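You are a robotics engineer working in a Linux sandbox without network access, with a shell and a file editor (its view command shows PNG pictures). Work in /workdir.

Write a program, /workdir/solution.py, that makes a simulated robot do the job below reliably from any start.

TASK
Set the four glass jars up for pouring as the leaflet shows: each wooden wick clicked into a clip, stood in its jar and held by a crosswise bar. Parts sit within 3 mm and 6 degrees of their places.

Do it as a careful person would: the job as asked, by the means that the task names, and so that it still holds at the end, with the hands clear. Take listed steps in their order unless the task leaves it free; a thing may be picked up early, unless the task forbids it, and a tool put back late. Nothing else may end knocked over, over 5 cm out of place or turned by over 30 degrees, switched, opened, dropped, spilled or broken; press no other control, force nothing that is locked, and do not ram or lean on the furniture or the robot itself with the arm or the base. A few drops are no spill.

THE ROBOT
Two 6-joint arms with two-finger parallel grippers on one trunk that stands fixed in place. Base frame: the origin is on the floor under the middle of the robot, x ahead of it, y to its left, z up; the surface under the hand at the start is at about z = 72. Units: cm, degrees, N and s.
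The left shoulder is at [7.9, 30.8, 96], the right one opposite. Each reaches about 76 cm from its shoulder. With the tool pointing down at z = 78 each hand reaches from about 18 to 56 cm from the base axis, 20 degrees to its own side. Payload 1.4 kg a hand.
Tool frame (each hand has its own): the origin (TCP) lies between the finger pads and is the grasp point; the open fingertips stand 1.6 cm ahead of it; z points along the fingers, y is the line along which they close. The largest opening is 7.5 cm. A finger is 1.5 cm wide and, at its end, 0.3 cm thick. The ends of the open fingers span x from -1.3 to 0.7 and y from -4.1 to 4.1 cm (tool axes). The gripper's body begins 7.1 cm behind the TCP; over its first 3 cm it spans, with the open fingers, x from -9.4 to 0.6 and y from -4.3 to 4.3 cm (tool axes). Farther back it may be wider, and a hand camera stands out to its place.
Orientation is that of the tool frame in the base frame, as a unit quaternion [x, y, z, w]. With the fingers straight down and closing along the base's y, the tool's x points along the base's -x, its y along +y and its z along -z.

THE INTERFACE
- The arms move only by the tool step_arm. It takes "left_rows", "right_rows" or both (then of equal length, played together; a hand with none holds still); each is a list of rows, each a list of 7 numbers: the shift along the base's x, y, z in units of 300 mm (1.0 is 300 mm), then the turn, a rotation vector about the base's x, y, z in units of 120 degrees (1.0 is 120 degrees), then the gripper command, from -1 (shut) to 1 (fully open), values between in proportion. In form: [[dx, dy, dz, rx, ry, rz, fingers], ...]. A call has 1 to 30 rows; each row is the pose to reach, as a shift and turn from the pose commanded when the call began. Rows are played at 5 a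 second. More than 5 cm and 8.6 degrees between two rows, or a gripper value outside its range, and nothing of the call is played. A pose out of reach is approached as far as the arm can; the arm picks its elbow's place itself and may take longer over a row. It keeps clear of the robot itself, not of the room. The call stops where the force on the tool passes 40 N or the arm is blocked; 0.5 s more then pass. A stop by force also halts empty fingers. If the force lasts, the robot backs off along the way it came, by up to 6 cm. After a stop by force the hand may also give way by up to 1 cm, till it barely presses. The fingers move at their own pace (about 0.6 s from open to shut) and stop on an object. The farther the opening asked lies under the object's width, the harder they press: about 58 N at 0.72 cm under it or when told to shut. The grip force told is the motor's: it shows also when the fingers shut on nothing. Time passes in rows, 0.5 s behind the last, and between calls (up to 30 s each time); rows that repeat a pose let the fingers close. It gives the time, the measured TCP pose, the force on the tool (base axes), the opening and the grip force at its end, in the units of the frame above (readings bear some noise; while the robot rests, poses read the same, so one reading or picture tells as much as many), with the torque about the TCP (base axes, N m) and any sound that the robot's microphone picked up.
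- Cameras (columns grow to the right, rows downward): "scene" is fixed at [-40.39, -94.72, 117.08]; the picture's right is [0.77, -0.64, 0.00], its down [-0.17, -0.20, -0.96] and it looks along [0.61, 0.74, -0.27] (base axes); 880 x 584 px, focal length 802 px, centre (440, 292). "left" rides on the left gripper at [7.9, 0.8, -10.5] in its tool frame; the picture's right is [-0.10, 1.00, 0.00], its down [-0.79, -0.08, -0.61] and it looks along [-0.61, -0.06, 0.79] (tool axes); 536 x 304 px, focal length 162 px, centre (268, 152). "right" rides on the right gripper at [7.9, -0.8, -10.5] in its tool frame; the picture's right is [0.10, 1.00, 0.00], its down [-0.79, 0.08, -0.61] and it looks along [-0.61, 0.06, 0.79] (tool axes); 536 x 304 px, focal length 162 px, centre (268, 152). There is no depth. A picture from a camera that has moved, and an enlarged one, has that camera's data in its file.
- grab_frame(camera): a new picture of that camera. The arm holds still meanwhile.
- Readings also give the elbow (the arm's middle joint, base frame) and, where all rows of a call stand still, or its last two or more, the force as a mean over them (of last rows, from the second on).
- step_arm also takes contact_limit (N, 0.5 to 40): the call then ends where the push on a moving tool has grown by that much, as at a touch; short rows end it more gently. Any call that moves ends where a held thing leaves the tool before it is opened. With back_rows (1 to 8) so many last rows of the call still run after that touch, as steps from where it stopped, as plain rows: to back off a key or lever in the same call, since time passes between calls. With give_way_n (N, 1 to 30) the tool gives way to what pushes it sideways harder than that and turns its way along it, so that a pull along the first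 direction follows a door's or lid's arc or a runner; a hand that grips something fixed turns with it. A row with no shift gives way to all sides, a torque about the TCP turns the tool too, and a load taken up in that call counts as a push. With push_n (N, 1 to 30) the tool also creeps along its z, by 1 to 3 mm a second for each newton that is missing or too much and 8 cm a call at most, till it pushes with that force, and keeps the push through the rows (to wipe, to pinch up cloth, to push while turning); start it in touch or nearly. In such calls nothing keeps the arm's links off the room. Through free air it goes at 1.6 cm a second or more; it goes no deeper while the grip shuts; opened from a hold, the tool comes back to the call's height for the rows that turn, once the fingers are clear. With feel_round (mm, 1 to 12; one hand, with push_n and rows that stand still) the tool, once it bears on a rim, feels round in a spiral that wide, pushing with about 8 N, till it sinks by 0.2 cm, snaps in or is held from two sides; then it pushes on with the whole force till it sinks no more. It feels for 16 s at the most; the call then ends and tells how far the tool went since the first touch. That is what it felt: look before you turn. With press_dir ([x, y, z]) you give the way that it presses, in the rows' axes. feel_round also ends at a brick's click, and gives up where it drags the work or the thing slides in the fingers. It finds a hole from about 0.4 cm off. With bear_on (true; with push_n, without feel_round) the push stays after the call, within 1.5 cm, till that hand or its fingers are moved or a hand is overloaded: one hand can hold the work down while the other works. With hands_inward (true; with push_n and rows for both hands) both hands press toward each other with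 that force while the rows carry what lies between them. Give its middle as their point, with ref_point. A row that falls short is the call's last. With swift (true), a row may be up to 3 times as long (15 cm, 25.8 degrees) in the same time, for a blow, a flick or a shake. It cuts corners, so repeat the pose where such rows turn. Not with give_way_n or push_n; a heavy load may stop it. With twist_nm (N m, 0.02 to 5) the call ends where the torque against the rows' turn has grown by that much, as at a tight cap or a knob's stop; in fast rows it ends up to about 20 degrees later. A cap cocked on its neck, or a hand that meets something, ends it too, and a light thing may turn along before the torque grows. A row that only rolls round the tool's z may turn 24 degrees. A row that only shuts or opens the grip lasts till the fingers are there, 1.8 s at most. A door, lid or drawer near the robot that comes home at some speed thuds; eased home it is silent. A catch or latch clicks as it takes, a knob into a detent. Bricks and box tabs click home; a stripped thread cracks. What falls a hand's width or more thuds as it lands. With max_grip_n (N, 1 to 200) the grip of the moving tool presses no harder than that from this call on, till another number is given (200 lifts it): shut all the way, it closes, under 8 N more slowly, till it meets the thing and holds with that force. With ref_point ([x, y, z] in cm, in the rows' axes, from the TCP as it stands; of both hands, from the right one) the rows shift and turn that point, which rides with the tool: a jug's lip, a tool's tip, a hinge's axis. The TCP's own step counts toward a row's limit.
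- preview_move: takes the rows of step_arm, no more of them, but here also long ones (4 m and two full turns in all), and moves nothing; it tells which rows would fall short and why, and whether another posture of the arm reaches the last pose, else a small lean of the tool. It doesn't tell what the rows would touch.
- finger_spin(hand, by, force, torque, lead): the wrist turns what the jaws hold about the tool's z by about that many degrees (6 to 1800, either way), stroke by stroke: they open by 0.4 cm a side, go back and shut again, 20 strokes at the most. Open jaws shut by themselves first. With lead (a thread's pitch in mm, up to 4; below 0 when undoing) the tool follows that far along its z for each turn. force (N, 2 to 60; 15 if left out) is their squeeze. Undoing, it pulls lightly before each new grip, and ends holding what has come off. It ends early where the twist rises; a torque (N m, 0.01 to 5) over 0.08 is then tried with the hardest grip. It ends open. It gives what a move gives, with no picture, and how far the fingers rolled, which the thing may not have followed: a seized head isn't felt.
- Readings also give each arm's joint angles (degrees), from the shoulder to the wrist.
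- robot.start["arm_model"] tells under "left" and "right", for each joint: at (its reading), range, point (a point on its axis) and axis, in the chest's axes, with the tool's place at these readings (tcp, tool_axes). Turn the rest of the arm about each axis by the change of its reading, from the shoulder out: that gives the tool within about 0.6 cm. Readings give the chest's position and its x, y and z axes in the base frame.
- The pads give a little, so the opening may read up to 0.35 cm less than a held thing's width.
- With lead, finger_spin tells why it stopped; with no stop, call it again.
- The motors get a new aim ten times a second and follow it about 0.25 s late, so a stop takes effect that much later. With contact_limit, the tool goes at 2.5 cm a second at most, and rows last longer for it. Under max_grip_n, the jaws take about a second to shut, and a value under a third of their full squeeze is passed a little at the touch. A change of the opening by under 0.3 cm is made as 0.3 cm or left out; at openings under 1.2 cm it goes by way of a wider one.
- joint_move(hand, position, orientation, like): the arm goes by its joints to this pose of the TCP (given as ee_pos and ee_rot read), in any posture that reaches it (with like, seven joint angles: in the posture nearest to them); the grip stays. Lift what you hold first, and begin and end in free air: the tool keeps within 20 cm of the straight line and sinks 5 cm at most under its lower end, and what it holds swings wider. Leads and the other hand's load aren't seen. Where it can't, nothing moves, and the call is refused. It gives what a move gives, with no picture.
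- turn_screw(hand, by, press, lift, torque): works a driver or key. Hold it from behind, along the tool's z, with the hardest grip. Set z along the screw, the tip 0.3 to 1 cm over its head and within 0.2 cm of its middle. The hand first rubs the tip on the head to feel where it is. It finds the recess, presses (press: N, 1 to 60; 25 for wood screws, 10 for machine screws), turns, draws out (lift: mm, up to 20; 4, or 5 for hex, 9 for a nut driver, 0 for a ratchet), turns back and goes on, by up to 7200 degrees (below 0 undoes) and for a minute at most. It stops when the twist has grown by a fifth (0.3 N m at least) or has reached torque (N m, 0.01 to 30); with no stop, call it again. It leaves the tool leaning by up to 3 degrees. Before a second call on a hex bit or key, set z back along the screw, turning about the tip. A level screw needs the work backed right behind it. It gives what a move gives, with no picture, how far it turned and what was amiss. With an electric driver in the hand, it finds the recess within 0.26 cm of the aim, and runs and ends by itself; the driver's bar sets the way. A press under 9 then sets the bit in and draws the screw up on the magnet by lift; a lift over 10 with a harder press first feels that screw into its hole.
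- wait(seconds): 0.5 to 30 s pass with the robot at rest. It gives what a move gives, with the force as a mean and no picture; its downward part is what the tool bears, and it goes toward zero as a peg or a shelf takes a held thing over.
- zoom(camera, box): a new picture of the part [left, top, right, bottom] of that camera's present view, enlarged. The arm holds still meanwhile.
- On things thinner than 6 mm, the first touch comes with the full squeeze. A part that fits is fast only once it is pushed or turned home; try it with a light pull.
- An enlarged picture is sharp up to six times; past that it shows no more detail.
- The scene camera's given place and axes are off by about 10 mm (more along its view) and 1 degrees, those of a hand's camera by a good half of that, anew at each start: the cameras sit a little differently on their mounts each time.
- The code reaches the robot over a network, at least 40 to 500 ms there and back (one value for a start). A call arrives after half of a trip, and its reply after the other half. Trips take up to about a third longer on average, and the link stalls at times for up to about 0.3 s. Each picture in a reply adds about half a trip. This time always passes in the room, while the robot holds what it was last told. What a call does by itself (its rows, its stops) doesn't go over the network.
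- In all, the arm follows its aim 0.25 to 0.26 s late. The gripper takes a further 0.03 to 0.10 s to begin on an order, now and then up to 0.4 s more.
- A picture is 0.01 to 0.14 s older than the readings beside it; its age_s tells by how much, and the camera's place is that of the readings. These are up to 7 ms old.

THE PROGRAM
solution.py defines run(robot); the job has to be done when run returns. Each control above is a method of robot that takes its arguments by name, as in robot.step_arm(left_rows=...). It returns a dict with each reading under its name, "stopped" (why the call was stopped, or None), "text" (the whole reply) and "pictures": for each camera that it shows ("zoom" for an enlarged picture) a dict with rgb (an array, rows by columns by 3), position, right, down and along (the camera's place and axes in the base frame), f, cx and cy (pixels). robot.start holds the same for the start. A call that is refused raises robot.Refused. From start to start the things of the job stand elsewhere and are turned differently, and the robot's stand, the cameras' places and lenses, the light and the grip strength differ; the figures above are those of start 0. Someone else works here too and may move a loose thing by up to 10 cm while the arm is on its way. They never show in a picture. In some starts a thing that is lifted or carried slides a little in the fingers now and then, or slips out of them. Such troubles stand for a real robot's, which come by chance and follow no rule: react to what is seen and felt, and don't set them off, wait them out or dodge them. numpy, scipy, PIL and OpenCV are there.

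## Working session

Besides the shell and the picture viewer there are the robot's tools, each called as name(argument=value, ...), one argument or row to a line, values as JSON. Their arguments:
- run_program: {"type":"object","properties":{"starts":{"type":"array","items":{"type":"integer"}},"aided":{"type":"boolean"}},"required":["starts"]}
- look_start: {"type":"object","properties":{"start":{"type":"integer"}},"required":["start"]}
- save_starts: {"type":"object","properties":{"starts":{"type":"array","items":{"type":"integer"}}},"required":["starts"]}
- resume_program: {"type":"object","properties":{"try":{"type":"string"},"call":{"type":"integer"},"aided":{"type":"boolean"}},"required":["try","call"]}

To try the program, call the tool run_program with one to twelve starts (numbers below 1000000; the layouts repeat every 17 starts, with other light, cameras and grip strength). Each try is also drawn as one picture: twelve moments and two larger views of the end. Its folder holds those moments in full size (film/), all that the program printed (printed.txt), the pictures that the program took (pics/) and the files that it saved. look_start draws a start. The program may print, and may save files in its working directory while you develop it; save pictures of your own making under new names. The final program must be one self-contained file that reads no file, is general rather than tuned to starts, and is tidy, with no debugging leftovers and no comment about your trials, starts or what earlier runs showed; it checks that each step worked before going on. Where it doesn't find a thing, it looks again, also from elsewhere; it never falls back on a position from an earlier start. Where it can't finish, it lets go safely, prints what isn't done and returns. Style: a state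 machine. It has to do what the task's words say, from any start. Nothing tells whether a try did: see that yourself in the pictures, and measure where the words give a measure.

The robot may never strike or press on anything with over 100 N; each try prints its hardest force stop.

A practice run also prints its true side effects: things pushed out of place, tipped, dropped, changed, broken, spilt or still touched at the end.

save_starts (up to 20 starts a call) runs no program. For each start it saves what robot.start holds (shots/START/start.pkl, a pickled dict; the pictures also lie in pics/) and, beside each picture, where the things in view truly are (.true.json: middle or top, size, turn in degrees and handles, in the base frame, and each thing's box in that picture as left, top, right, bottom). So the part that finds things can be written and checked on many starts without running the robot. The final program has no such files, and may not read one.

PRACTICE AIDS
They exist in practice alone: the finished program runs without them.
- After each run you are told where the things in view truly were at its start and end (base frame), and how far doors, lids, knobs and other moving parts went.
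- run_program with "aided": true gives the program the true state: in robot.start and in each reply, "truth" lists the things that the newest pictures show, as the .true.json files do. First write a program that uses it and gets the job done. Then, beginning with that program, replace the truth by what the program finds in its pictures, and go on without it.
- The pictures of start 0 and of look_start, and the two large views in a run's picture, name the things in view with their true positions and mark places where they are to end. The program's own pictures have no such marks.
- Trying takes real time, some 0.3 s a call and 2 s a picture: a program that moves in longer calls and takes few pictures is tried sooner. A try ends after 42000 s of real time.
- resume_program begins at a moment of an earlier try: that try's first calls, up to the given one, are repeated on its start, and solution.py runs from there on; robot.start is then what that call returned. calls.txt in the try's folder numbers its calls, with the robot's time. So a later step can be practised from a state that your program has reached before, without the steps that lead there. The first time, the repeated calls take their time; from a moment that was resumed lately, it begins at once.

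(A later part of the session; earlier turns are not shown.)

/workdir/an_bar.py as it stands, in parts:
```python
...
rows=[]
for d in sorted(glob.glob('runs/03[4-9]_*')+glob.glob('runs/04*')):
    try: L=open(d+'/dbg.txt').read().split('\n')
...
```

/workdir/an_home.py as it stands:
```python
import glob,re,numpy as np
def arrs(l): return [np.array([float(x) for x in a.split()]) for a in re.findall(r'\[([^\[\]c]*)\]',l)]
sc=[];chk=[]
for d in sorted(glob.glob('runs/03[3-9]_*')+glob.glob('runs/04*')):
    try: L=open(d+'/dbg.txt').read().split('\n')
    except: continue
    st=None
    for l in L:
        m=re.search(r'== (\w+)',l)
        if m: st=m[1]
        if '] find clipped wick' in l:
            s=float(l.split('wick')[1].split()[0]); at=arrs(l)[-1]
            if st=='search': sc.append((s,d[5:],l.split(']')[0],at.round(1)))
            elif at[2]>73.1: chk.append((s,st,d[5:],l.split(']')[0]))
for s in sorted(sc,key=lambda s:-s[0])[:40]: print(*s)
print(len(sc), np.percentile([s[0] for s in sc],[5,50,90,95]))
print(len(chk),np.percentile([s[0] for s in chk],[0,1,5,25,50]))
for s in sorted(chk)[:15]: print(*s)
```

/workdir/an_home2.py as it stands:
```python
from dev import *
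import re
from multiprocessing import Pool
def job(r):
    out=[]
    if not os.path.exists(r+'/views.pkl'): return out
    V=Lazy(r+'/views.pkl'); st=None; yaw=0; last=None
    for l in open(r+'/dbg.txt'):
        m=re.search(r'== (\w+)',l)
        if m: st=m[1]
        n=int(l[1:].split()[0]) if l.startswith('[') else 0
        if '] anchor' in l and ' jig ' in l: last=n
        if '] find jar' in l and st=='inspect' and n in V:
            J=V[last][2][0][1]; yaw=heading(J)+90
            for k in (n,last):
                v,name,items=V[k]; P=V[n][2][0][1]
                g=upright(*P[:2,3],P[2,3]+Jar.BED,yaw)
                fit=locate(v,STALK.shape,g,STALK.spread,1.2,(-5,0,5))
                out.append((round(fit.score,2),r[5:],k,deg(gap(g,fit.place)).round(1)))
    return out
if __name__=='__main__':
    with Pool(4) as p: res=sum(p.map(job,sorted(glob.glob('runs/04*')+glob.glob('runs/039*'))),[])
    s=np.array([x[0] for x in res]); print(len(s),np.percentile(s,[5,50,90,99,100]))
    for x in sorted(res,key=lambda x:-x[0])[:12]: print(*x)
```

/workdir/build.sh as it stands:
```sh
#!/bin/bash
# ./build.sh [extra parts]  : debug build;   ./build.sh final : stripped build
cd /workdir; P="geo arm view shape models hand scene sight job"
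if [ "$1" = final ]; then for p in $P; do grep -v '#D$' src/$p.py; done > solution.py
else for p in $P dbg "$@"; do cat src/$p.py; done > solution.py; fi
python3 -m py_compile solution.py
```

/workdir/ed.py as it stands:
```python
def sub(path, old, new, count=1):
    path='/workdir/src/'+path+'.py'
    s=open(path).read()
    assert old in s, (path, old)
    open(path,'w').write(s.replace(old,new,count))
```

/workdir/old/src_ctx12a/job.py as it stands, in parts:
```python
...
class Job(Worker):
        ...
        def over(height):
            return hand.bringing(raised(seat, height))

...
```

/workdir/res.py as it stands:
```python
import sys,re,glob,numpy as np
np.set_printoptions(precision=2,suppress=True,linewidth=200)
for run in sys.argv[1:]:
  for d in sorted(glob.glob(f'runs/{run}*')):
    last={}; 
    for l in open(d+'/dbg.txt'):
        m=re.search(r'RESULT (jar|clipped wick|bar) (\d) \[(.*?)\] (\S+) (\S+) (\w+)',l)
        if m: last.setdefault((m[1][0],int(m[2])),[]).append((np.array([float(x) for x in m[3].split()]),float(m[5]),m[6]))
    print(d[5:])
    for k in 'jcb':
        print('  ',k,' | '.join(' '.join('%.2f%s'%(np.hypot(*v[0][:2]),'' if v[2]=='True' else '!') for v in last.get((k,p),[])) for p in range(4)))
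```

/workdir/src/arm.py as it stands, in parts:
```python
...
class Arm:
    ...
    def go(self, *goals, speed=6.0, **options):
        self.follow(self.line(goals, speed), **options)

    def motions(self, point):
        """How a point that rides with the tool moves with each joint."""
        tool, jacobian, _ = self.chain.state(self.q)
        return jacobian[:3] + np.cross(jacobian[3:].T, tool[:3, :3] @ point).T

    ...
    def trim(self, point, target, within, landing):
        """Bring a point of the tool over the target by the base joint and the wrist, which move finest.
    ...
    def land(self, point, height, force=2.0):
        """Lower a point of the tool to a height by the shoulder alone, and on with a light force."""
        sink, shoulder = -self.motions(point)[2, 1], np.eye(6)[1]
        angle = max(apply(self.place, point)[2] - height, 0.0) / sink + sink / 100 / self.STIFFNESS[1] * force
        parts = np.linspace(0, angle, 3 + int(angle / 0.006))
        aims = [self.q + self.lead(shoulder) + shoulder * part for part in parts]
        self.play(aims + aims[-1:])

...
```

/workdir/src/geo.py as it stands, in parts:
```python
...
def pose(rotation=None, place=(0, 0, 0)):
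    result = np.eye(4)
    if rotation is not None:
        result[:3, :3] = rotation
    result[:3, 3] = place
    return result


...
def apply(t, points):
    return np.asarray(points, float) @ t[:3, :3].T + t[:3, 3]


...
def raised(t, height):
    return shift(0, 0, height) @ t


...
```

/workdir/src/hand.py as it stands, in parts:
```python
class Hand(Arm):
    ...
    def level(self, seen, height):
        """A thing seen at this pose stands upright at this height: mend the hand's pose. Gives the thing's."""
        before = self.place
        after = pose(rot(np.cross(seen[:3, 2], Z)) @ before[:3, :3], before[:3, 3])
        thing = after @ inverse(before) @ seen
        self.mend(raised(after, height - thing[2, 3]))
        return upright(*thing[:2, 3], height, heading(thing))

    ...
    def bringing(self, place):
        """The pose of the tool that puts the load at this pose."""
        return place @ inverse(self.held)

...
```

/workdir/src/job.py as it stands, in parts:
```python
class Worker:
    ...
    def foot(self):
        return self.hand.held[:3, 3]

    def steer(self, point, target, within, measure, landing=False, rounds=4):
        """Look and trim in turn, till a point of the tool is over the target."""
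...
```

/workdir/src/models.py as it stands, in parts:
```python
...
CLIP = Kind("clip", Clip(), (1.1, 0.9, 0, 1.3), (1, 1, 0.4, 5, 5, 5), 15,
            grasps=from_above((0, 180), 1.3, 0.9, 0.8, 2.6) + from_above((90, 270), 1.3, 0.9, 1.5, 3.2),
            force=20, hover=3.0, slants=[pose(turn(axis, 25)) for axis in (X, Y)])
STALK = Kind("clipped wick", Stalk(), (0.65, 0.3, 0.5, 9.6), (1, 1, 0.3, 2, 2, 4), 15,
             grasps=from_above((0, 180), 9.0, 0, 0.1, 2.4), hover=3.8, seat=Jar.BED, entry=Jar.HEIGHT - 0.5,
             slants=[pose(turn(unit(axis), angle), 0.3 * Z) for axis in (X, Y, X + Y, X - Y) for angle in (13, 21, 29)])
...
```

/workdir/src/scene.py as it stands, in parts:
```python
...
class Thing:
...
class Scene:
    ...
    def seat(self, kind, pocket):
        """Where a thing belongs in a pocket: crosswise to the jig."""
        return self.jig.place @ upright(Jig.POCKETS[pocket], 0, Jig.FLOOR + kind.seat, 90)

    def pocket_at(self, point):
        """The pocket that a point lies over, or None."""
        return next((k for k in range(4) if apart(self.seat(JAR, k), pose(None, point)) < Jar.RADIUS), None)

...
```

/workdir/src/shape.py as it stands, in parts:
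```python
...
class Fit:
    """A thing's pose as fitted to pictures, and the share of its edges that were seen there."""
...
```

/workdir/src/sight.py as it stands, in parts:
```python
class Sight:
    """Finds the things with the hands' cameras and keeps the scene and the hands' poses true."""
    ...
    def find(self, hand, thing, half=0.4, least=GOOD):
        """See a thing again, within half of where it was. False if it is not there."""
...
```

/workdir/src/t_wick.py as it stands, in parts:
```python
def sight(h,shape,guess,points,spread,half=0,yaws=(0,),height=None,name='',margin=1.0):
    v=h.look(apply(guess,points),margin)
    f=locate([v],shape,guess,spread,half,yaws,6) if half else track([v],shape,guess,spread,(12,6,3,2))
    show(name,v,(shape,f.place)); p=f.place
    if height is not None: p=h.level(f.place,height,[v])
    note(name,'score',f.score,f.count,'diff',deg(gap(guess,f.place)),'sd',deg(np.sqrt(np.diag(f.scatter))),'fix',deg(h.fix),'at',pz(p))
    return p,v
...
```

```bash
cd /workdir && sed -i "s/if '\] find jar' in l and st=='inspect' and n in V:/if 'find clipped' in l: break\n        if '] find jar' in l and st=='inspect' and n in V:/; s/glob.glob('runs\/039\*')/glob.glob('runs\/03[6-9]*')/" an_home2.py && time python an_home2.py; grep -n "^\[12[0-9] " runs/040_start111/dbg.txt | cut -c1-200 | grep -v miss | head -30
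```

```text
408 [0.2  0.28 0.35 0.4  0.44]
0.44 039_start106 49 [-1.6 -1.4  0.  -0.9 -0.7  7.9]
0.41 036_start75 50 [-1.5 -0.6 -0.   0.3 -0.2 -5.3]
0.41 037_start88 52 [ 1.2 -1.7 -0.2 -0.4 -2.2  4.5]
0.4 036_start75 30 [-0.8 -1.5 -1.1  0.6 -0.4  1.6]
0.4 037_start88 72 [-1.5 -1.3 -0.  -0.  -0.3  7.1]
0.4 038_start93 48 [-1.  -1.6 -0.3 -1.8  0.  -4.8]
0.4 039_start106 69 [-1.6 -0.1  0.1  0.7  0.7 -4.8]
0.39 036_start82 48 [-1.6 -1.5 -0.2 -1.3  0.5 -5.5]
0.39 038_start101 51 [-0.6 -1.5  0.  -1.7  0.8  4.9]
0.39 039_start105 51 [-0.9 -1.1 -0.1 -1.   0.3 -1.3]
0.39 040_start112 71 [-1.5 -1.2 -0.2 -0.4 -0.4  2.5]
0.38 037_start87 49 [ 0.3 -1.5 -0.   1.4 -1.6 -6.8]
344:[120 c229] anchor left jig 0.72 236 [-0.03  0.05 -0.03 -0.04 -0.01  0.12] fix [ 0.19  0.12 -0.83  3.32  1.66 -0.67]
345:[120 c229] steer 0.05 [0.01 0.05]
346:[121 c231] anchor left jig 0.73 258 [ 0.05  0.02  0.16  0.02 -0.06 -0.04] fix [ 0.16  0.17 -0.85  3.3   1.7  -0.55]
347:[122 c232] load clipped wick 0.69 254 [ 0.05 -0.01 -0.   -0.1  -0.24 -0.07] in hand [ 0.24  0.06 -0.08  0.05 -0.1   0.29] width 0.02
348:[122 c232] landed [ 0.05  0.05  0.01  0.16 -0.03  0.43] [-3.7 -0.7  3.9]
349:[122 c232] grounded [0.06 0.05]
351:[122 c235] == inspect 279.4
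352:[122 c235] travel left [ 41.77  23.92  88.57  -4.29 -33.67  -8.  ] height 87.07 q [ 10.  -0. 132.   9.  90.   2.]
354:[123 c237] anchor left jig 0.78 202 [ 0.14  0.26 -0.12 -0.09  0.18 -0.63] fix [ 0.21  0.19 -0.69  3.24  1.69 -0.6 ]
355:[123 c238]   flatten 0.75 0.74 [42.17 29.4  73.65 -0.03  0.19 -9.3 ] [42.25 29.41 73.55 -0.09  0.35 -9.48]
356:[124 c238] find clipped wick 0.75 0 [ 0.11 -0.06 -0.11 -0.25  0.52 -1.51] at [42.25 29.41 73.55 -0.09  0.35 -9.48]
357:[124 c238] RESULT clipped wick 0 [0.23 0.02 0.  ] 0.36 -1.04 False
358:[124 c238] travel left [ 41.4   21.45  88.57  -4.29 -33.67  -8.  ] height 88.57 q [ 15.  -0. 131.   9.  94.   7.]
360:[125 c240] anchor left jig 0.77 222 [-0.12  0.3   0.02 -0.09 -0.49  0.24] fix [ 0.34  0.45 -0.82  3.4   1.2  -1.01]
361:[125 c241]   flatten 0.71 0.71 [42.22 29.4  73.57 -0.22 -0.14 -9.22] [42.24 29.41 73.55 -0.24 -0.06 -9.25]
362:[126 c241] find clipped wick 0.71 0 [-0.01 -0.   -0.   -0.15 -0.41  0.23] at [42.24 29.41 73.55 -0.24 -0.06 -9.25]
363:[126 c241] RESULT clipped wick 0 [0.22 0.02 0.  ] 0.25 -0.81 False
364:[127 c242] find jar 0.78 75 [ 0.09  0.01  0.02  0.07 -0.53  0.  ] at [42.04 29.38 73.   -0.29  0.17 31.47]
365:[127 c242] RESULT jar 0 [ 0.02 -0.01 -0.03] 0.34 0 True
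366:[127 c242] TROUBLE the clipped wick does not sit right
367:[127 c242] == recover 283.2
369:[127 c245] == resume 288.2
370:[127 c245] == choose 288.2
371:[127 c245] chosen 0 left clipped wick 1.1 [42.24 29.41 73.55 -0.24 -0.06 -9.25] lean 12.0
372:[127 c245] == fetch 288.2
373:[127 c245] travel left [ 42.23  29.46  86.35  -2.15 -11.82  -9.2 ] height 87.85 q [  1.  19. 107.  39.  87.  -7.]
375:[128 c247] anchor left jig 0.71 344 [-0.   -0.43  0.59  0.56  0.71  0.26] fix [ 0.22  0.75 -0.79  2.92  1.38 -0.84]
376:[128 c248]   flatten 0.71 0.69 [42.14 29.44 73.61  0.11  0.61 -8.2 ] [42.16 29.43 73.55 -0.01  0.06 -8.16]
377:[129 c248] find clipped wick 0.71 0 [-0.08  0.02 -0.    0.23  0.12  1.09] at [42.16 29.43 73.55 -0.01  0.06 -8.16]
379:[129 c250]   flatten 0.73 0.71 [42.17 29.53 73.59  0.12  0.67 -8.25] [42.19 29.52 73.55 -0.02  0.11 -8.18]
real	0m37.874s
user	1m5.003s
sys	0m2.575s
```

```bash
cd /workdir && cat >> an_home.py <<'E'
for st in ('install','fetch','inspect','review'):
    s=[c[0] for c in chk if c[1]==st]; print(st,len(s),np.percentile(s,[0,1,5,25,50]))
print([c for c in sorted(chk) if c[1]=='fetch'][:12])
E
python an_home.py | tail -5; grep -n "def locate" -A22 src/shape.py; sed -n 355,392p src/job.py
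```

```text
install 309 [0.51 0.52 0.56 0.61 0.64]
fetch 86 [0.5    0.5085 0.53   0.6    0.62  ]
inspect 652 [0.43   0.4551 0.49   0.5575 0.6   ]
review 287 [0.42   0.4486 0.463  0.52   0.56  ]
[(0.5, 'fetch', '040_start114', '[331 c687'), (0.51, 'fetch', '040_start110', '[302 c586'), (0.53, 'fetch', '040_start109', '[336 c689'), (0.53, 'fetch', '040_start109', '[337 c691'), (0.53, 'fetch', '040_start110', '[301 c584'), (0.53, 'fetch', '040_start114', '[359 c716'), (0.53, 'fetch', '040_start116', '[320 c653'), (0.54, 'fetch', '040_start114', '[480 c967'), (0.55, 'fetch', '033_start56', '[364 c731'), (0.55, 'fetch', '037_start81', '[344 c697'), (0.55, 'fetch', '040_start113', '[343 c695'), (0.55, 'fetch', '040_start114', '[429 c863')]
227:def locate(view, shape, guess, spread, half=0.0, yaws=(0,), count=4):
228-    """The best fit of a shape at guess or within half of it."""
229-    fits = [track([view], shape, guess, spread, (10, 6, 3, 2))]
230-    fits += candidates(view, shape, guess, spread, half, yaws, count) if half else []
231-    return polish(view, shape, best(fits), guess, spread)
            scene.stands.append(thing.place)
        if np.linalg.norm(gap(planned, thing.place) / np.repeat([2.2, 0.35], 3)) > 1:
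            self.clue = np.r_[thing.middle[:2], TABLE]
            return self.resume
        if np.linalg.norm(gap(hand.place, thing.hover(self.grasp)) / np.repeat([0.4, 0.04], 3)) > 1:
            hand.go(thing.hover(self.grasp), speed=10)
            self.see(thing, 0.8)
        goal = thing.place @ self.grasp.tool
        hand.go(goal)
        if hand.place[2, 3] > goal[2, 3] + 0.35:
            hand.land(np.zeros(3), goal[2, 3], 0)
        self.steer(lambda: Z / 2, lambda: apply(thing.place @ self.grasp.tool, Z / 2), 0.15 if kind is STALK else 0.2,
                   lambda: self.see(thing))
        self.take()
        hand.go(raised(hand.place, kind.lift), speed=5)
        return self.deliver

    def pull(self):
        """Draw a wick out of the rack, square to its slot."""
        hand, wick, kit = self.hand, self.thing, self.scene.kit
        goal, point = wick.place @ self.grasp.tool, apply(inverse(self.grasp.tool), 2 * Z)
        self.travel(raised(goal, WICK.hover), self.grasp.opening)
        self.anchor(kit, 2.5)
        hand.go(raised(goal, WICK.hover - 0.6), speed=8)
        self.anchor(kit)
        hand.go(goal)
        self.anchor(kit)
        if np.linalg.norm(gap(hand.place, goal)[3:]) > math.radians(1.0):
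            hand.go(goal)
        self.steer(lambda: point, lambda: apply(wick.place, 2 * Z), 0.1, lambda: self.anchor(kit))
        self.take()
        gripped = hand.q
        hand.go(raised(hand.place, 4.5), speed=4, free=False)
        if not self.sight.anchor(hand, kit) or hand.carried[2, 3] < wick.place[2, 3] + 2.8:
            hand.follow(np.linspace(hand.q, gripped, 9)[1:], free=False)
            hand.grip(self.grasp.opening)
            hand.load = None
            self.scene.things.append(wick)
```

```bash
cd /workdir && cat > /tmp/e.py <<'E'
from ed import sub
sub('arm','''    def trim(self, point, target, within, landing):
        """Bring a point of the tool over the target by the base joint and the wrist, which move finest.

        The wrist jumps as it breaks loose, so it always backs off first and comes in from the same side.
        """''','''    def trim(self, point, target, within, landing, room=True):
        """Bring a point of the tool over the target by the base joint and the wrist, which move finest.

        The wrist jumps as it breaks loose, so if there is room it backs off first and comes in from the same side.
        """''')
sub('arm','''            extra *= extra * swing > 0
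''','''            if not room:
                way, bend = way + np.sign(bend) * wrist, 0.0
            extra *= extra * swing > 0
''')
sub('job','''measure, landing=False, rounds=4):''','''measure, landing=False, rounds=4, room=True):''')
sub('job','''0.8 * within, landing)''','''0.8 * within, landing, room)''')
sub('job','''        hand = self.hand
        self.steer(self.foot, lambda: apply(seat, 0.4 * Z), 0.12, measure, True)
        for force in (0.2, 1.0, 2.0):
            hand.land(self.foot(), seat[2, 3] + 0.4, force)''','''        hand, aim, arc = self.hand, raised(seat, 0.4), self.hand.motions(self.foot())[:, 1]
        hand.go(hand.bringing(pose(None, 0.3 * arc / arc[2]) @ aim), speed=3, free=False)
        self.steer(self.foot, lambda: aim[:3, 3], 0.16, measure, True, room=False)
        for force in (0.2, 1.0, 2.0):
            hand.land(self.foot(), aim[2, 3], force)''')
sub('job','''            hand.go(over(0.7), speed=3, free=False)
''','')
sub('job','''        if not self.sight.find(self.hand, thing, half):
''','''        faint = thing.kind is STALK and thing.pocket is not None
        if not self.sight.find(self.hand, thing, half, Sight.FAINT if faint else Sight.GOOD):
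''')
sub('sight','''    GOOD = 0.52
''','''    GOOD, FAINT = 0.52, 0.46    # the least scores of a fit: in the open, and of a clipped wick behind glass
''')
sub('sight','''    def find(self, hand, thing, half=0.4, least=GOOD):''','''    def find(self, hand, thing, half, least):''')
sub('sight','''if self.find(hand, thing, 1.2, 0.62):''','''if self.find(hand, thing, 1.2, self.FAINT if kind is STALK else 0.62):''')
sub('sight','''        return Fit(level.place, max(level.score, fit.score)) if level.score > fit.score - 0.05 else fit
''','''        margin = 0.15 if kind is STALK and self.scene.pocket_at(flat[:3, 3]) is not None else 0.05
        return Fit(level.place, max(level.score, fit.score)) if level.score > fit.score - margin else fit
''')
sub('sight','''        scene, thing = self.scene, Thing(kind, place)
        afloat''','''        scene, thing = self.scene, Thing(kind, place)
        if kind is CLIP and scene.pocket_at(thing.middle) is not None:
            return math.inf
        afloat''')
E
python /tmp/e.py && grep -n "\.find(" src/*.py && ./build.sh
```

```text
src/job.py:63:        if not self.sight.find(self.hand, thing, half, Sight.FAINT if faint else Sight.GOOD):
src/job.py:220:        seen = self.sight.find(self.hand, thing, 0.6, 0.38)
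src/sight.py:264:                if self.find(hand, thing, 1.2, self.FAINT if kind is STALK else 0.62):
```

run_program(
  starts=[110,114,120,121,122,123,124,125,126,127],
)

```text
start 110: the program ran to its end; ended at 1107 s after 779 calls; force stops 0; side effects: none; picture: runs/041_start110/film.png
truly, at the start (base frame, cm): pouring jig middle [46.3, 14.7, 73.4], turned -82.0 degrees; glass jar middle [41.6, 48.5, 75.8], turned -88.0 degrees; wick clip middle [48.0, -9.4, 73.4], turned 17.0 degrees; centring bar middle [34.2, -11.3, 73.2], turned 21.0 degrees; glass jar middle [41.9, 39.3, 75.8], turned -88.0 degrees; wick clip middle [46.0, -15.4, 73.4], turned -89.0 degrees; centring bar middle [39.7, -16.8, 73.6], turned 0.0 degrees; glass jar middle [51.1, 39.6, 75.8], turned -88.0 degrees; wick clip middle [48.0, -22.2, 73.4], turned 0.0 degrees; centring bar middle [39.7, -22.2, 73.6], turned 0.0 degrees; glass jar middle [49.2, 47.4, 75.8], turned 75.0 degrees; wick clip middle [38.2, -34.6, 72.6], turned -44.0 degrees; centring bar middle [39.7, -27.6, 73.6], turned 0.0 degrees; wooden wick middle [54.0, -11.3, 77.5], turned 0.0 degrees; wooden wick middle [54.0, -16.9, 77.5], turned 0.0 degrees; wooden wick middle [54.0, -22.1, 77.5], turned 0.0 degrees
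truly, at the end (base frame, cm): pouring jig middle [46.3, 14.7, 73.4], turned -82.0 degrees; glass jar middle [44.6, 26.8, 76.4], turned -101.0 degrees; wick clip middle [44.7, 26.9, 74.1], turned -173.0 degrees; centring bar middle [47.8, 2.5, 79.9], turned 7.0 degrees; glass jar middle [47.9, 2.5, 76.4], turned 179.0 degrees; wick clip middle [46.9, 10.7, 74.1], turned -173.0 degrees; centring bar middle [44.6, 26.9, 79.9], turned -173.0 degrees; glass jar middle [46.8, 10.7, 76.4], turned 159.0 degrees; wick clip middle [45.9, 18.7, 74.1], turned -173.0 degrees; centring bar middle [45.8, 18.8, 79.9], turned -173.0 degrees; glass jar middle [45.8, 18.8, 76.4], turned 22.0 degrees; wick clip middle [47.9, 2.5, 74.1], turned 7.0 degrees; centring bar middle [46.8, 10.6, 79.9], turned -173.0 degrees; wooden wick middle [44.7, 26.9, 78.4], turned -173.0 degrees; wooden wick middle [45.9, 18.7, 78.4], turned -173.0 degrees; wooden wick middle [46.9, 10.7, 78.4], turned 7.0 degrees
the clipped wick does not come down on the table
all four jars are set up

start 114: the program ran to its end; ended at 1156 s after 759 calls; force stops 0; side effects: none; picture: runs/041_start114/film.png
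truly, at the start (base frame, cm): pouring jig middle [40.2, 26.2, 73.4], turned 74.0 degrees; glass jar middle [36.9, 63.6, 75.8], turned -90.0 degrees; wick clip middle [43.0, 3.6, 73.4], turned 0.0 degrees; centring bar middle [27.9, 5.8, 72.8], turned 86.0 degrees; glass jar middle [36.9, 54.4, 75.8], turned -90.0 degrees; wick clip middle [43.0, -1.8, 73.4], turned 0.0 degrees; centring bar middle [34.7, -1.8, 73.6], turned 0.0 degrees; glass jar middle [46.1, 54.4, 75.8], turned -90.0 degrees; wick clip middle [45.4, -5.1, 73.4], turned 95.0 degrees; centring bar middle [34.7, -7.2, 73.6], turned 0.0 degrees; glass jar middle [46.1, 63.6, 75.8], turned -90.0 degrees; wick clip middle [46.3, -19.5, 72.6], turned -172.0 degrees; centring bar middle [39.3, -14.3, 73.2], turned -108.0 degrees; wooden wick middle [49.0, 3.7, 77.5], turned 0.0 degrees; wooden wick middle [49.0, -1.9, 77.5], turned 0.0 degrees; wooden wick middle [49.0, -7.1, 77.5], turned 0.0 degrees
truly, at the end (base frame, cm): pouring jig middle [40.2, 26.2, 73.4], turned 74.0 degrees; glass jar middle [41.3, 30.1, 76.4], turned -85.0 degrees; wick clip middle [43.6, 38.0, 74.1], turned -16.0 degrees; centring bar middle [36.9, 14.3, 79.9], turned 164.0 degrees; glass jar middle [36.8, 14.4, 76.4], turned 174.0 degrees; wick clip middle [41.4, 30.0, 74.1], turned -18.0 degrees; centring bar middle [43.5, 38.1, 79.9], turned -16.0 degrees; glass jar middle [39.1, 22.2, 76.4], turned -126.0 degrees; wick clip middle [39.2, 22.1, 74.2], turned 165.0 degrees; centring bar middle [41.3, 30.1, 79.9], turned -17.0 degrees; glass jar middle [43.5, 38.0, 76.4], turned -105.0 degrees; wick clip middle [37.0, 14.3, 74.1], turned -16.0 degrees; centring bar middle [39.0, 22.1, 79.9], turned -16.0 degrees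; wooden wick middle [43.6, 38.0, 78.4], turned -16.0 degrees; wooden wick middle [41.4, 30.0, 78.4], turned -18.0 degrees; wooden wick middle [39.2, 22.2, 78.4], turned -15.0 degrees
all four jars are set up

start 120: the program ran to its end; ended at 828 s after 701 calls; force stops 0; side effects: none; picture: runs/041_start120/film.png
truly, at the start (base frame, cm): pouring jig middle [48.8, 9.6, 73.4], turned -88.0 degrees; glass jar middle [46.9, 43.6, 75.8], turned -90.0 degrees; wick clip middle [52.6, -15.4, 73.4], turned -56.0 degrees; centring bar middle [40.7, -14.3, 73.2], turned 105.0 degrees; glass jar middle [46.9, 34.4, 75.8], turned -90.0 degrees; wick clip middle [48.6, -22.3, 73.4], turned -8.0 degrees; centring bar middle [39.6, -21.8, 73.2], turned -13.0 degrees; glass jar middle [54.6, 35.1, 75.8], turned -157.0 degrees; wick clip middle [53.9, -26.1, 73.4], turned -73.0 degrees; centring bar middle [44.7, -27.2, 73.6], turned 0.0 degrees; glass jar middle [56.1, 43.6, 75.8], turned -90.0 degrees; wick clip middle [58.7, -37.3, 72.6], turned -147.0 degrees; centring bar middle [42.3, -37.4, 73.1], turned 177.0 degrees; wooden wick middle [59.0, -16.3, 77.5], turned 0.0 degrees; wooden wick middle [59.0, -21.9, 77.5], turned 0.0 degrees; wooden wick middle [59.0, -27.1, 77.5], turned 0.0 degrees
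truly, at the end (base frame, cm): pouring jig middle [48.8, 9.6, 73.4], turned -88.0 degrees; glass jar middle [48.7, 13.8, 76.4], turned -88.0 degrees; wick clip middle [48.7, 13.7, 74.1], turned 1.0 degrees; centring bar middle [48.4, 22.1, 79.9], turned -179.0 degrees; glass jar middle [49.2, -2.6, 76.4], turned -168.0 degrees; wick clip middle [48.5, 22.0, 74.1], turned 1.0 degrees; centring bar middle [48.9, 5.6, 79.9], turned 2.0 degrees; glass jar middle [48.9, 5.5, 76.4], turned 144.0 degrees; wick clip middle [49.0, 5.6, 74.1], turned 2.0 degrees; centring bar middle [48.7, 13.7, 79.9], turned -180.0 degrees; glass jar middle [48.4, 22.0, 76.4], turned -108.0 degrees; centring bar middle [49.3, -2.7, 79.9], turned -178.0 degrees; wooden wick middle [48.5, 22.0, 78.4], turned 1.0 degrees; wooden wick middle [48.7, 13.7, 78.4], turned 1.0 degrees; wooden wick middle [49.0, 5.6, 78.4], turned 2.0 degrees; wooden wick middle [49.3, -2.6, 78.4], turned 2.0 degrees
all four jars are set up

start 121: the program ran to its end; ended at 856 s after 708 calls; force stops 0; side effects: none; picture: runs/041_start121/film.png
truly, at the start (base frame, cm): pouring jig middle [44.2, 8.1, 73.4], turned 99.0 degrees; glass jar middle [41.9, 43.6, 75.8], turned -90.0 degrees; wick clip middle [47.1, -15.6, 73.4], turned -1.0 degrees; centring bar middle [38.8, -15.4, 73.6], turned -1.0 degrees; glass jar middle [41.9, 34.4, 75.8], turned -90.0 degrees; wick clip middle [47.0, -21.0, 73.4], turned -1.0 degrees; centring bar middle [38.7, -20.8, 73.6], turned -1.0 degrees; glass jar middle [49.4, 35.4, 75.8], turned 14.0 degrees; wick clip middle [46.9, -26.4, 73.4], turned -1.0 degrees; centring bar middle [38.6, -26.2, 73.6], turned -1.0 degrees; glass jar middle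 [51.1, 43.6, 75.8], turned -90.0 degrees; wick clip middle [51.8, -39.3, 72.6], turned 40.0 degrees; centring bar middle [38.5, -31.6, 73.6], turned -1.0 degrees; wooden wick middle [53.1, -15.6, 77.5], turned -1.0 degrees; wooden wick middle [53.0, -21.2, 77.5], turned -1.0 degrees; wooden wick middle [52.9, -26.4, 77.5], turned -1.0 degrees
truly, at the end (base frame, cm): pouring jig middle [44.2, 8.1, 73.4], turned 99.0 degrees; glass jar middle [43.5, 12.2, 76.4], turned -120.0 degrees; wick clip middle [42.2, 20.2, 74.1], turned -172.0 degrees; centring bar middle [42.2, 20.1, 79.9], turned 9.0 degrees; glass jar middle [44.9, 4.0, 76.4], turned -100.0 degrees; wick clip middle [43.6, 12.2, 74.1], turned 9.0 degrees; centring bar middle [43.4, 12.2, 79.9], turned -171.0 degrees; glass jar middle [46.1, -4.0, 76.4], turned -57.0 degrees; wick clip middle [44.9, 4.0, 74.1], turned 8.0 degrees; centring bar middle [44.9, 4.0, 79.9], turned 5.0 degrees; glass jar middle [42.2, 20.2, 76.4], turned 160.0 degrees; wick clip middle [46.1, -4.0, 74.1], turned 9.0 degrees; centring bar middle [46.1, -4.0, 79.9], turned 9.0 degrees; wooden wick middle [42.2, 20.2, 78.4], turned -171.0 degrees; wooden wick middle [43.6, 12.2, 78.4], turned 9.0 degrees; wooden wick middle [44.9, 4.0, 78.4], turned 7.0 degrees
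all four jars are set up

start 122: the program ran to its end; ended at 1196 s after 764 calls; force stops 0; side effects: none; picture: runs/041_start122/film.png
truly, at the start (base frame, cm): pouring jig middle [36.9, 12.2, 73.4], turned -91.0 degrees; glass jar middle [31.9, 48.6, 75.8], turned -90.0 degrees; wick clip middle [40.1, -12.9, 73.4], turned -111.0 degrees; centring bar middle [29.7, -11.4, 73.6], turned 0.0 degrees; glass jar middle [31.9, 39.4, 75.8], turned -90.0 degrees; wick clip middle [38.0, -16.8, 73.4], turned 0.0 degrees; centring bar middle [29.7, -16.8, 73.6], turned 0.0 degrees; glass jar middle [40.9, 40.6, 75.8], turned -78.0 degrees; wick clip middle [39.8, -24.5, 73.4], turned 72.0 degrees; centring bar middle [29.7, -22.2, 73.6], turned 0.0 degrees; glass jar middle [41.1, 48.6, 75.8], turned -90.0 degrees; wick clip middle [36.1, -32.6, 72.6], turned 124.0 degrees; centring bar middle [26.8, -29.2, 73.2], turned -15.0 degrees; wooden wick middle [44.0, -11.3, 77.5], turned 0.0 degrees; wooden wick middle [44.0, -16.9, 77.5], turned 0.0 degrees; wooden wick middle [44.0, -22.1, 77.5], turned 0.0 degrees
truly, at the end (base frame, cm): pouring jig middle [36.9, 12.2, 73.4], turned -91.0 degrees; glass jar middle [36.9, 16.3, 76.4], turned 129.0 degrees; wick clip middle [37.2, 24.5, 74.1], turned 178.0 degrees; centring bar middle [36.7, 8.1, 79.9], turned 179.0 degrees; glass jar middle [37.1, 24.5, 76.4], turned -111.0 degrees; wick clip middle [37.1, 16.3, 74.1], turned -1.0 degrees; centring bar middle [37.1, 24.5, 79.9], turned 179.0 degrees; glass jar middle [36.6, -0.1, 76.4], turned -179.0 degrees; wick clip middle [36.8, 8.1, 74.1], turned -1.0 degrees; centring bar middle [36.9, 16.3, 79.9], turned 178.0 degrees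; glass jar middle [36.7, 8.1, 76.4], turned -152.0 degrees; wick clip middle [36.6, -0.1, 74.1], turned 179.0 degrees; centring bar middle [36.5, -0.1, 79.9], turned 179.0 degrees; wooden wick middle [37.2, 24.5, 78.4], turned -2.0 degrees; wooden wick middle [37.1, 16.3, 78.4], turned -2.0 degrees; wooden wick middle [36.8, 8.1, 78.4], turned -1.0 degrees
all four jars are set up

start 123: the program ran to its end; ended at 842 s after 691 calls; force stops 0; side effects: none; picture: runs/041_start123/film.png
truly, at the start (base frame, cm): pouring jig middle [45.7, 9.0, 73.4], turned -96.0 degrees; glass jar middle [43.1, 42.9, 75.8], turned 100.0 degrees; wick clip middle [48.8, -14.5, 73.4], turned 108.0 degrees; centring bar middle [34.4, -13.7, 73.2], turned -16.0 degrees; glass jar middle [41.9, 34.4, 75.8], turned -90.0 degrees; wick clip middle [46.7, -20.9, 73.4], turned -3.0 degrees; centring bar middle [38.5, -20.4, 73.6], turned -3.0 degrees; glass jar middle [51.1, 34.4, 75.8], turned -90.0 degrees; wick clip middle [46.4, -26.3, 73.4], turned -3.0 degrees; centring bar middle [38.1, -25.8, 73.6], turned -3.0 degrees; glass jar middle [51.1, 43.6, 75.8], turned -90.0 degrees; wick clip middle [46.9, -32.7, 73.4], turned 31.0 degrees; centring bar middle [40.4, -34.7, 73.2], turned 138.0 degrees; wooden wick middle [53.1, -15.7, 77.5], turned -3.0 degrees; wooden wick middle [52.7, -21.3, 77.5], turned -3.0 degrees; wooden wick middle [52.4, -26.5, 77.5], turned -3.0 degrees
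truly, at the end (base frame, cm): pouring jig middle [45.7, 9.0, 73.4], turned -96.0 degrees; glass jar middle [46.1, 13.2, 76.4], turned 115.0 degrees; wick clip middle [45.3, 4.9, 74.1], turned -6.0 degrees; centring bar middle [47.0, 21.3, 79.9], turned -7.0 degrees; glass jar middle [45.3, 5.0, 76.4], turned -117.0 degrees; wick clip middle [47.2, 21.3, 74.2], turned -6.0 degrees; centring bar middle [46.1, 13.1, 79.9], turned 174.0 degrees; glass jar middle [44.3, -3.2, 76.4], turned -136.0 degrees; wick clip middle [46.2, 13.2, 74.1], turned -5.0 degrees; centring bar middle [44.3, -3.2, 79.9], turned -7.0 degrees; glass jar middle [47.0, 21.3, 76.4], turned -96.0 degrees; wick clip middle [44.4, -3.1, 74.1], turned -8.0 degrees; centring bar middle [45.3, 4.9, 79.9], turned 174.0 degrees; wooden wick middle [47.1, 21.3, 78.4], turned -7.0 degrees; wooden wick middle [46.2, 13.2, 78.4], turned -5.0 degrees; wooden wick middle [45.3, 4.9, 78.4], turned -6.0 degrees
all four jars are set up

start 124: the program ran to its end; ended at 838 s after 730 calls; force stops 0; side effects: none; picture: runs/041_start124/film.png
truly, at the start (base frame, cm): pouring jig middle [48.7, 27.9, 73.4], turned -90.0 degrees; glass jar middle [41.9, 63.6, 75.8], turned -90.0 degrees; wick clip middle [46.2, 5.0, 73.4], turned 153.0 degrees; centring bar middle [39.7, 3.6, 73.6], turned 0.0 degrees; glass jar middle [43.0, 55.1, 75.8], turned 52.0 degrees; wick clip middle [50.3, -0.8, 73.4], turned 110.0 degrees; centring bar middle [39.7, -1.8, 73.6], turned 0.0 degrees; glass jar middle [51.1, 54.4, 75.8], turned -90.0 degrees; wick clip middle [47.4, -8.6, 73.4], turned 136.0 degrees; centring bar middle [39.7, -7.2, 73.6], turned 0.0 degrees; glass jar middle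 [51.1, 63.6, 75.8], turned -90.0 degrees; wick clip middle [50.7, -17.9, 72.6], turned -78.0 degrees; centring bar middle [35.3, -15.1, 73.2], turned 179.0 degrees; wooden wick middle [54.0, 3.7, 77.5], turned 0.0 degrees; wooden wick middle [54.0, -1.9, 77.5], turned 0.0 degrees; wooden wick middle [54.0, -7.1, 77.5], turned 0.0 degrees
truly, at the end (base frame, cm): pouring jig middle [48.7, 27.9, 73.4], turned -90.0 degrees; glass jar middle [48.6, 31.9, 76.4], turned -90.0 degrees; wick clip middle [48.7, 40.3, 74.1], turned -180.0 degrees; centring bar middle [48.6, 40.3, 79.9], turned 1.0 degrees; glass jar middle [48.7, 23.8, 76.4], turned 32.0 degrees; wick clip middle [48.7, 32.0, 74.1], turned -180.0 degrees; centring bar middle [48.6, 32.0, 79.9], turned 1.0 degrees; glass jar middle [48.7, 15.6, 76.4], turned -130.0 degrees; wick clip middle [48.8, 23.8, 74.1], turned -180.0 degrees; centring bar middle [48.7, 23.8, 79.9], turned 1.0 degrees; glass jar middle [48.7, 40.2, 76.4], turned -134.0 degrees; wick clip middle [48.8, 15.6, 74.1], turned -180.0 degrees; centring bar middle [48.7, 15.7, 79.9], turned -180.0 degrees; wooden wick middle [48.7, 40.3, 78.4], turned 0.0 degrees; wooden wick middle [48.7, 32.0, 78.4], turned 0.0 degrees; wooden wick middle [48.8, 23.8, 78.4], turned 0.0 degrees
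the clipped wick does not sit right
all four jars are set up

start 125: the program ran to its end; ended at 949 s after 674 calls; force stops 0; side effects: none; picture: runs/041_start125/film.png
truly, at the start (base frame, cm): pouring jig middle [43.5, 24.9, 73.4], turned -61.0 degrees; glass jar middle [41.9, 58.6, 75.8], turned -90.0 degrees; wick clip middle [46.4, 0.6, 73.4], turned 160.0 degrees; centring bar middle [39.7, -1.4, 73.6], turned 0.0 degrees; glass jar middle [41.9, 49.4, 75.8], turned -90.0 degrees; wick clip middle [46.4, -8.4, 73.4], turned -135.0 degrees; centring bar middle [39.7, -6.8, 73.6], turned 0.0 degrees; glass jar middle [51.1, 49.4, 75.8], turned -90.0 degrees; wick clip middle [48.0, -12.2, 73.4], turned 0.0 degrees; centring bar middle [39.7, -12.2, 73.6], turned 0.0 degrees; glass jar middle [51.1, 58.6, 75.8], turned -90.0 degrees; wick clip middle [44.1, -24.3, 72.6], turned 71.0 degrees; centring bar middle [36.4, -19.6, 73.2], turned -22.0 degrees; wooden wick middle [54.0, -1.3, 77.5], turned 0.0 degrees; wooden wick middle [54.0, -6.9, 77.5], turned 0.0 degrees; wooden wick middle [54.0, -12.1, 77.5], turned 0.0 degrees
truly, at the end (base frame, cm): pouring jig middle [43.5, 24.9, 73.4], turned -61.0 degrees; glass jar middle [41.5, 28.5, 76.4], turned -141.0 degrees; wick clip middle [37.6, 35.7, 74.1], turned -152.0 degrees; centring bar middle [37.6, 35.7, 79.9], turned 29.0 degrees; glass jar middle [45.4, 21.3, 76.4], turned -122.0 degrees; wick clip middle [41.5, 28.5, 74.1], turned 29.0 degrees; centring bar middle [41.5, 28.5, 79.9], turned 29.0 degrees; glass jar middle [49.4, 14.2, 76.4], turned -101.0 degrees; wick clip middle [45.5, 21.3, 74.1], turned -151.0 degrees; centring bar middle [45.4, 21.3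, 79.9], turned 29.0 degrees; glass jar middle [37.5, 35.7, 76.4], turned 179.0 degrees; wick clip middle [49.5, 14.1, 74.1], turned -151.0 degrees; centring bar middle [49.5, 14.1, 79.9], turned 29.0 degrees; wooden wick middle [37.6, 35.7, 78.4], turned 29.0 degrees; wooden wick middle [41.5, 28.5, 78.4], turned -151.0 degrees; wooden wick middle [45.5, 21.3, 78.4], turned -151.0 degrees
all four jars are set up

start 126: the program ran to its end; ended at 1137 s after 742 calls; force stops 0; side effects: none; picture: runs/041_start126/film.png
truly, at the start (base frame, cm): pouring jig middle [49.4, 11.1, 73.4], turned -90.0 degrees; glass jar middle [41.9, 48.6, 75.8], turned -90.0 degrees; wick clip middle [48.0, -11.4, 73.4], turned 0.0 degrees; centring bar middle [39.1, -9.4, 73.2], turned -86.0 degrees; glass jar middle [43.3, 41.1, 75.8], turned 106.0 degrees; wick clip middle [48.0, -16.8, 73.4], turned 0.0 degrees; centring bar middle [39.7, -16.8, 73.6], turned 0.0 degrees; glass jar middle [51.1, 39.4, 75.8], turned -90.0 degrees; wick clip middle [48.0, -22.2, 73.4], turned 0.0 degrees; centring bar middle [36.8, -24.0, 73.2], turned -5.0 degrees; glass jar middle [51.1, 48.6, 75.8], turned -90.0 degrees; wick clip middle [49.7, -32.3, 72.6], turned -81.0 degrees; centring bar middle [34.9, -31.3, 73.2], turned -145.0 degrees; wooden wick middle [54.0, -11.3, 77.5], turned 0.0 degrees; wooden wick middle [54.0, -16.9, 77.5], turned 0.0 degrees; wooden wick middle [54.0, -22.1, 77.5], turned 0.0 degrees
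truly, at the end (base frame, cm): pouring jig middle [49.4, 11.1, 73.4], turned -90.0 degrees; glass jar middle [49.4, 23.4, 76.4], turned -130.0 degrees; wick clip middle [49.4, 23.5, 74.1], turned 0.0 degrees; centring bar middle [49.5, 23.5, 79.9], turned 0.0 degrees; glass jar middle [49.4, 7.0, 76.4], turned -14.0 degrees; wick clip middle [49.4, 15.3, 74.1], turned 0.0 degrees; centring bar middle [49.4, 15.3, 79.9], turned 0.0 degrees; glass jar middle [49.4, -1.2, 76.4], turned -150.0 degrees; wick clip middle [49.5, 7.1, 74.1], turned 0.0 degrees; centring bar middle [49.4, 7.0, 79.9], turned 2.0 degrees; glass jar middle [49.4, 15.3, 76.4], turned -130.0 degrees; wick clip middle [49.4, -1.2, 74.1], turned 0.0 degrees; centring bar middle [49.5, -1.2, 79.9], turned -180.0 degrees; wooden wick middle [49.4, 23.5, 78.4], turned -1.0 degrees; wooden wick middle [49.4, 15.3, 78.4], turned -1.0 degrees; wooden wick middle [49.5, 7.1, 78.4], turned 0.0 degrees
all four jars are set up

start 127: the program ran to its end; ended at 960 s after 777 calls; force stops 0; side effects: none; picture: runs/041_start127/film.png
truly, at the start (base frame, cm): pouring jig middle [46.3, 14.7, 73.4], turned -82.0 degrees; glass jar middle [41.6, 48.5, 75.8], turned -88.0 degrees; wick clip middle [48.0, -9.4, 73.4], turned 17.0 degrees; centring bar middle [34.2, -11.3, 73.2], turned 21.0 degrees; glass jar middle [41.9, 39.3, 75.8], turned -88.0 degrees; wick clip middle [46.0, -15.4, 73.4], turned -89.0 degrees; centring bar middle [39.7, -16.8, 73.6], turned 0.0 degrees; glass jar middle [51.1, 39.6, 75.8], turned -88.0 degrees; wick clip middle [48.0, -22.2, 73.4], turned 0.0 degrees; centring bar middle [39.7, -22.2, 73.6], turned 0.0 degrees; glass jar middle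 [49.2, 47.4, 75.8], turned 75.0 degrees; wick clip middle [38.2, -34.6, 72.6], turned -44.0 degrees; centring bar middle [39.7, -27.6, 73.6], turned 0.0 degrees; wooden wick middle [54.0, -11.3, 77.5], turned 0.0 degrees; wooden wick middle [54.0, -16.9, 77.5], turned 0.0 degrees; wooden wick middle [54.0, -22.1, 77.5], turned 0.0 degrees
truly, at the end (base frame, cm): pouring jig middle [46.3, 14.7, 73.4], turned -82.0 degrees; glass jar middle [44.6, 26.8, 76.4], turned -121.0 degrees; wick clip middle [44.8, 26.8, 74.1], turned 7.0 degrees; centring bar middle [44.7, 26.8, 79.9], turned -175.0 degrees; glass jar middle [47.9, 2.5, 76.4], turned 180.0 degrees; wick clip middle [46.9, 10.6, 74.1], turned -172.0 degrees; centring bar middle [45.7, 18.8, 79.9], turned 9.0 degrees; glass jar middle [46.9, 10.6, 76.4], turned 160.0 degrees; wick clip middle [45.8, 18.8, 74.1], turned 10.0 degrees; centring bar middle [46.8, 10.6, 79.9], turned 7.0 degrees; glass jar middle [45.8, 18.7, 76.4], turned 83.0 degrees; wick clip middle [48.0, 2.5, 74.1], turned 9.0 degrees; centring bar middle [47.9, 2.5, 79.9], turned 7.0 degrees; wooden wick middle [44.8, 26.8, 78.4], turned 7.0 degrees; wooden wick middle [45.8, 18.8, 78.4], turned 10.0 degrees; wooden wick middle [46.9, 10.6, 78.4], turned 8.0 degrees
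all four jars are set up
```

```bash
cd /workdir && python res.py 041 && sed -i "s/sorted(glob.glob('runs\/03\[4-9\]_\*')+glob.glob('runs\/04\*'))/sorted(sum([glob.glob('runs\/'+a+'*') for a in __import__('sys').argv[1:]],[]))/" an_bar.py && python an_bar.py 041
```

```text
041_start110
   j 0.11 | 0.11 | 0.09 | 0.09
   c 0.07 0.08 0.06 0.04 | 0.14 0.13 0.13 0.09 | 0.05 0.08 0.08 0.08 | 0.01 0.02 0.03 0.02
   b 0.09 0.11 | 0.06 0.05 | 0.03 0.01 | 0.05 0.09
041_start114
   j 0.04 | 0.04 | 0.02 | 0.06
   c 0.12 0.10 0.22 0.08 | 0.18 0.17 0.17 0.18 | 0.22 0.23! 0.21 0.13 0.14 | 0.10 0.08 0.07 0.08
   b 0.09 0.05 | 0.06 0.08 | 0.11 0.11 | 0.05 0.05
041_start120
   j 0.11 | 0.06 | 0.08 | 0.09
   c 0.09 0.09 0.13 0.12 | 0.04 0.01 0.00 0.01 | 0.08 0.09 0.09 0.10 | 0.09 0.07 0.09 0.08
   b 0.13 0.11 | 0.08 0.11 | 0.13 0.13 | 0.05 0.05
041_start121
   j 0.06 | 0.13 | 0.12 | 0.07
   c 0.08 0.07 0.03 0.03 | 0.07 0.06 0.07 0.06 | 0.14 0.11 0.14 0.25! 0.12 | 0.05 0.07 0.04 0.05
   b 0.13 0.13 | 0.05 0.07 | 0.09 0.16 | 0.07 0.04
041_start122
   j 0.07 | 0.07 | 0.08 | 0.09
   c 0.08 0.07 0.07 0.04 | 0.13 0.11 0.09 0.08 | 0.05 0.07 0.07 0.06 | 0.05 0.05 0.04 0.05
   b 0.03 0.02 | 0.04 0.04 | 0.06 0.07 | 0.09 0.08
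041_start123
   j 0.09 | 0.08 | 0.11 | 0.09
   c 0.14 0.13 0.09 0.08 | 0.05 0.06 0.05 0.05 | 0.10 0.08 0.08 0.08 | 0.02 0.02 0.06 0.07
   b 0.04 0.11 | 0.11 0.09 | 0.05 0.05 | 0.11 0.10
041_start124
   j 0.08 | 0.07 0.07 | 0.05 | 0.11
   c 0.11 0.08 0.11 0.10 | 0.22! 0.30! 0.01 0.01 0.03 0.02 | 0.06 0.06 0.05 0.05 | 0.13 0.10 0.01 0.01
   b 0.15 0.15 | 0.09 0.09 | 0.02 0.05 | 0.10 0.11
041_start125
   j 0.10 | 0.02 | 0.08 | 0.05
   c 0.05 0.05 0.06 0.04 | 0.02 0.02 0.01 0.01 | 0.05 0.02 0.03 0.02 | 0.01 0.01 0.02 0.01
   b 0.07 0.06 | 0.02 0.04 | 0.05 0.06 | 0.07 0.07
041_start126
   j 0.07 | 0.05 | 0.03 | 0.01
   c 0.08 0.06 0.08 0.06 | 0.06 0.04 0.04 0.04 | 0.16 0.13 0.13 0.12 | 0.05 0.04 0.05 0.04
   b 0.06 0.05 | 0.09 0.07 | 0.05 0.06 | 0.09 0.08
041_start127
   j 0.09 | 0.04 | 0.09 | 0.04
   c 0.11 0.09 0.09 0.08 | 0.14 0.12 0.13 0.11 | 0.07 0.04 0.08 0.06 | 0.16 0.16 0.14 0.14
   b 0.04 0.05 | 0.05 0.06 | 0.04 0.03 | 0.03 0.03
40
after descent mean [0.01 0.03] sd [0.07 0.07] before [-0.01  0.01] [0.05 0.06]
disp mean [0. 0.] sd [0.04 0.03] pre [0.06 0.01] [0.05 0.05]
left 32 [0.   0.02] [0.07 0.07] [-0.  0.] [0.04 0.03]
right 8 [0.06 0.03] [0.06 0.07] [ 0.01 -0.01] [0.01 0.02]
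x -0.4 -0.3 1 -0.14 0.0
x -0.3 -0.2 1 0.0 0.0
x -0.2 -0.1 6 0.01 0.06
x -0.1 0 18 -0.01 0.02
x 0 0.1 13 0.02 0.01
x 0.1 0.2 1 0.0 0.0
y -0.2 -0.1 4 -0.05 0.02
y -0.1 0 10 -0.0 0.01
y 0 0.1 21 0.0 0.03
y 0.1 0.2 5 0.04 0.04
---
0 37 disp [-0.  0.] [0.04 0.03] fail 0 E [0.01 0.02] [0.06 0.06]
1 3 disp [0.01 0.01] [0.01 0.  ] fail 0 E [0.05 0.12] [0.11 0.12]
left joint miss [ 0.   -0.07 -0.01 -0.08  0.04  0.  ] [0.07 0.15 0.25 0.24 0.16 0.13] cm [ 0.05 -0.    0.06] [0.07 0.07 0.08] rest [-0.05  0.03] [0.06 0.06]
right joint miss [-0.03 -0.21 -0.02 -0.2   0.01  0.04] [0.05 0.26 0.39 0.32 0.11 0.11] cm [0.13 0.07 0.2 ] [0.07 0.06 0.13] rest [-0.08 -0.04] [0.03 0.07]
seated [-0.01  0.03  0.39  0.1   0.07  0.01] [0.07 0.07 0.13 0.28 0.31 0.15]
```

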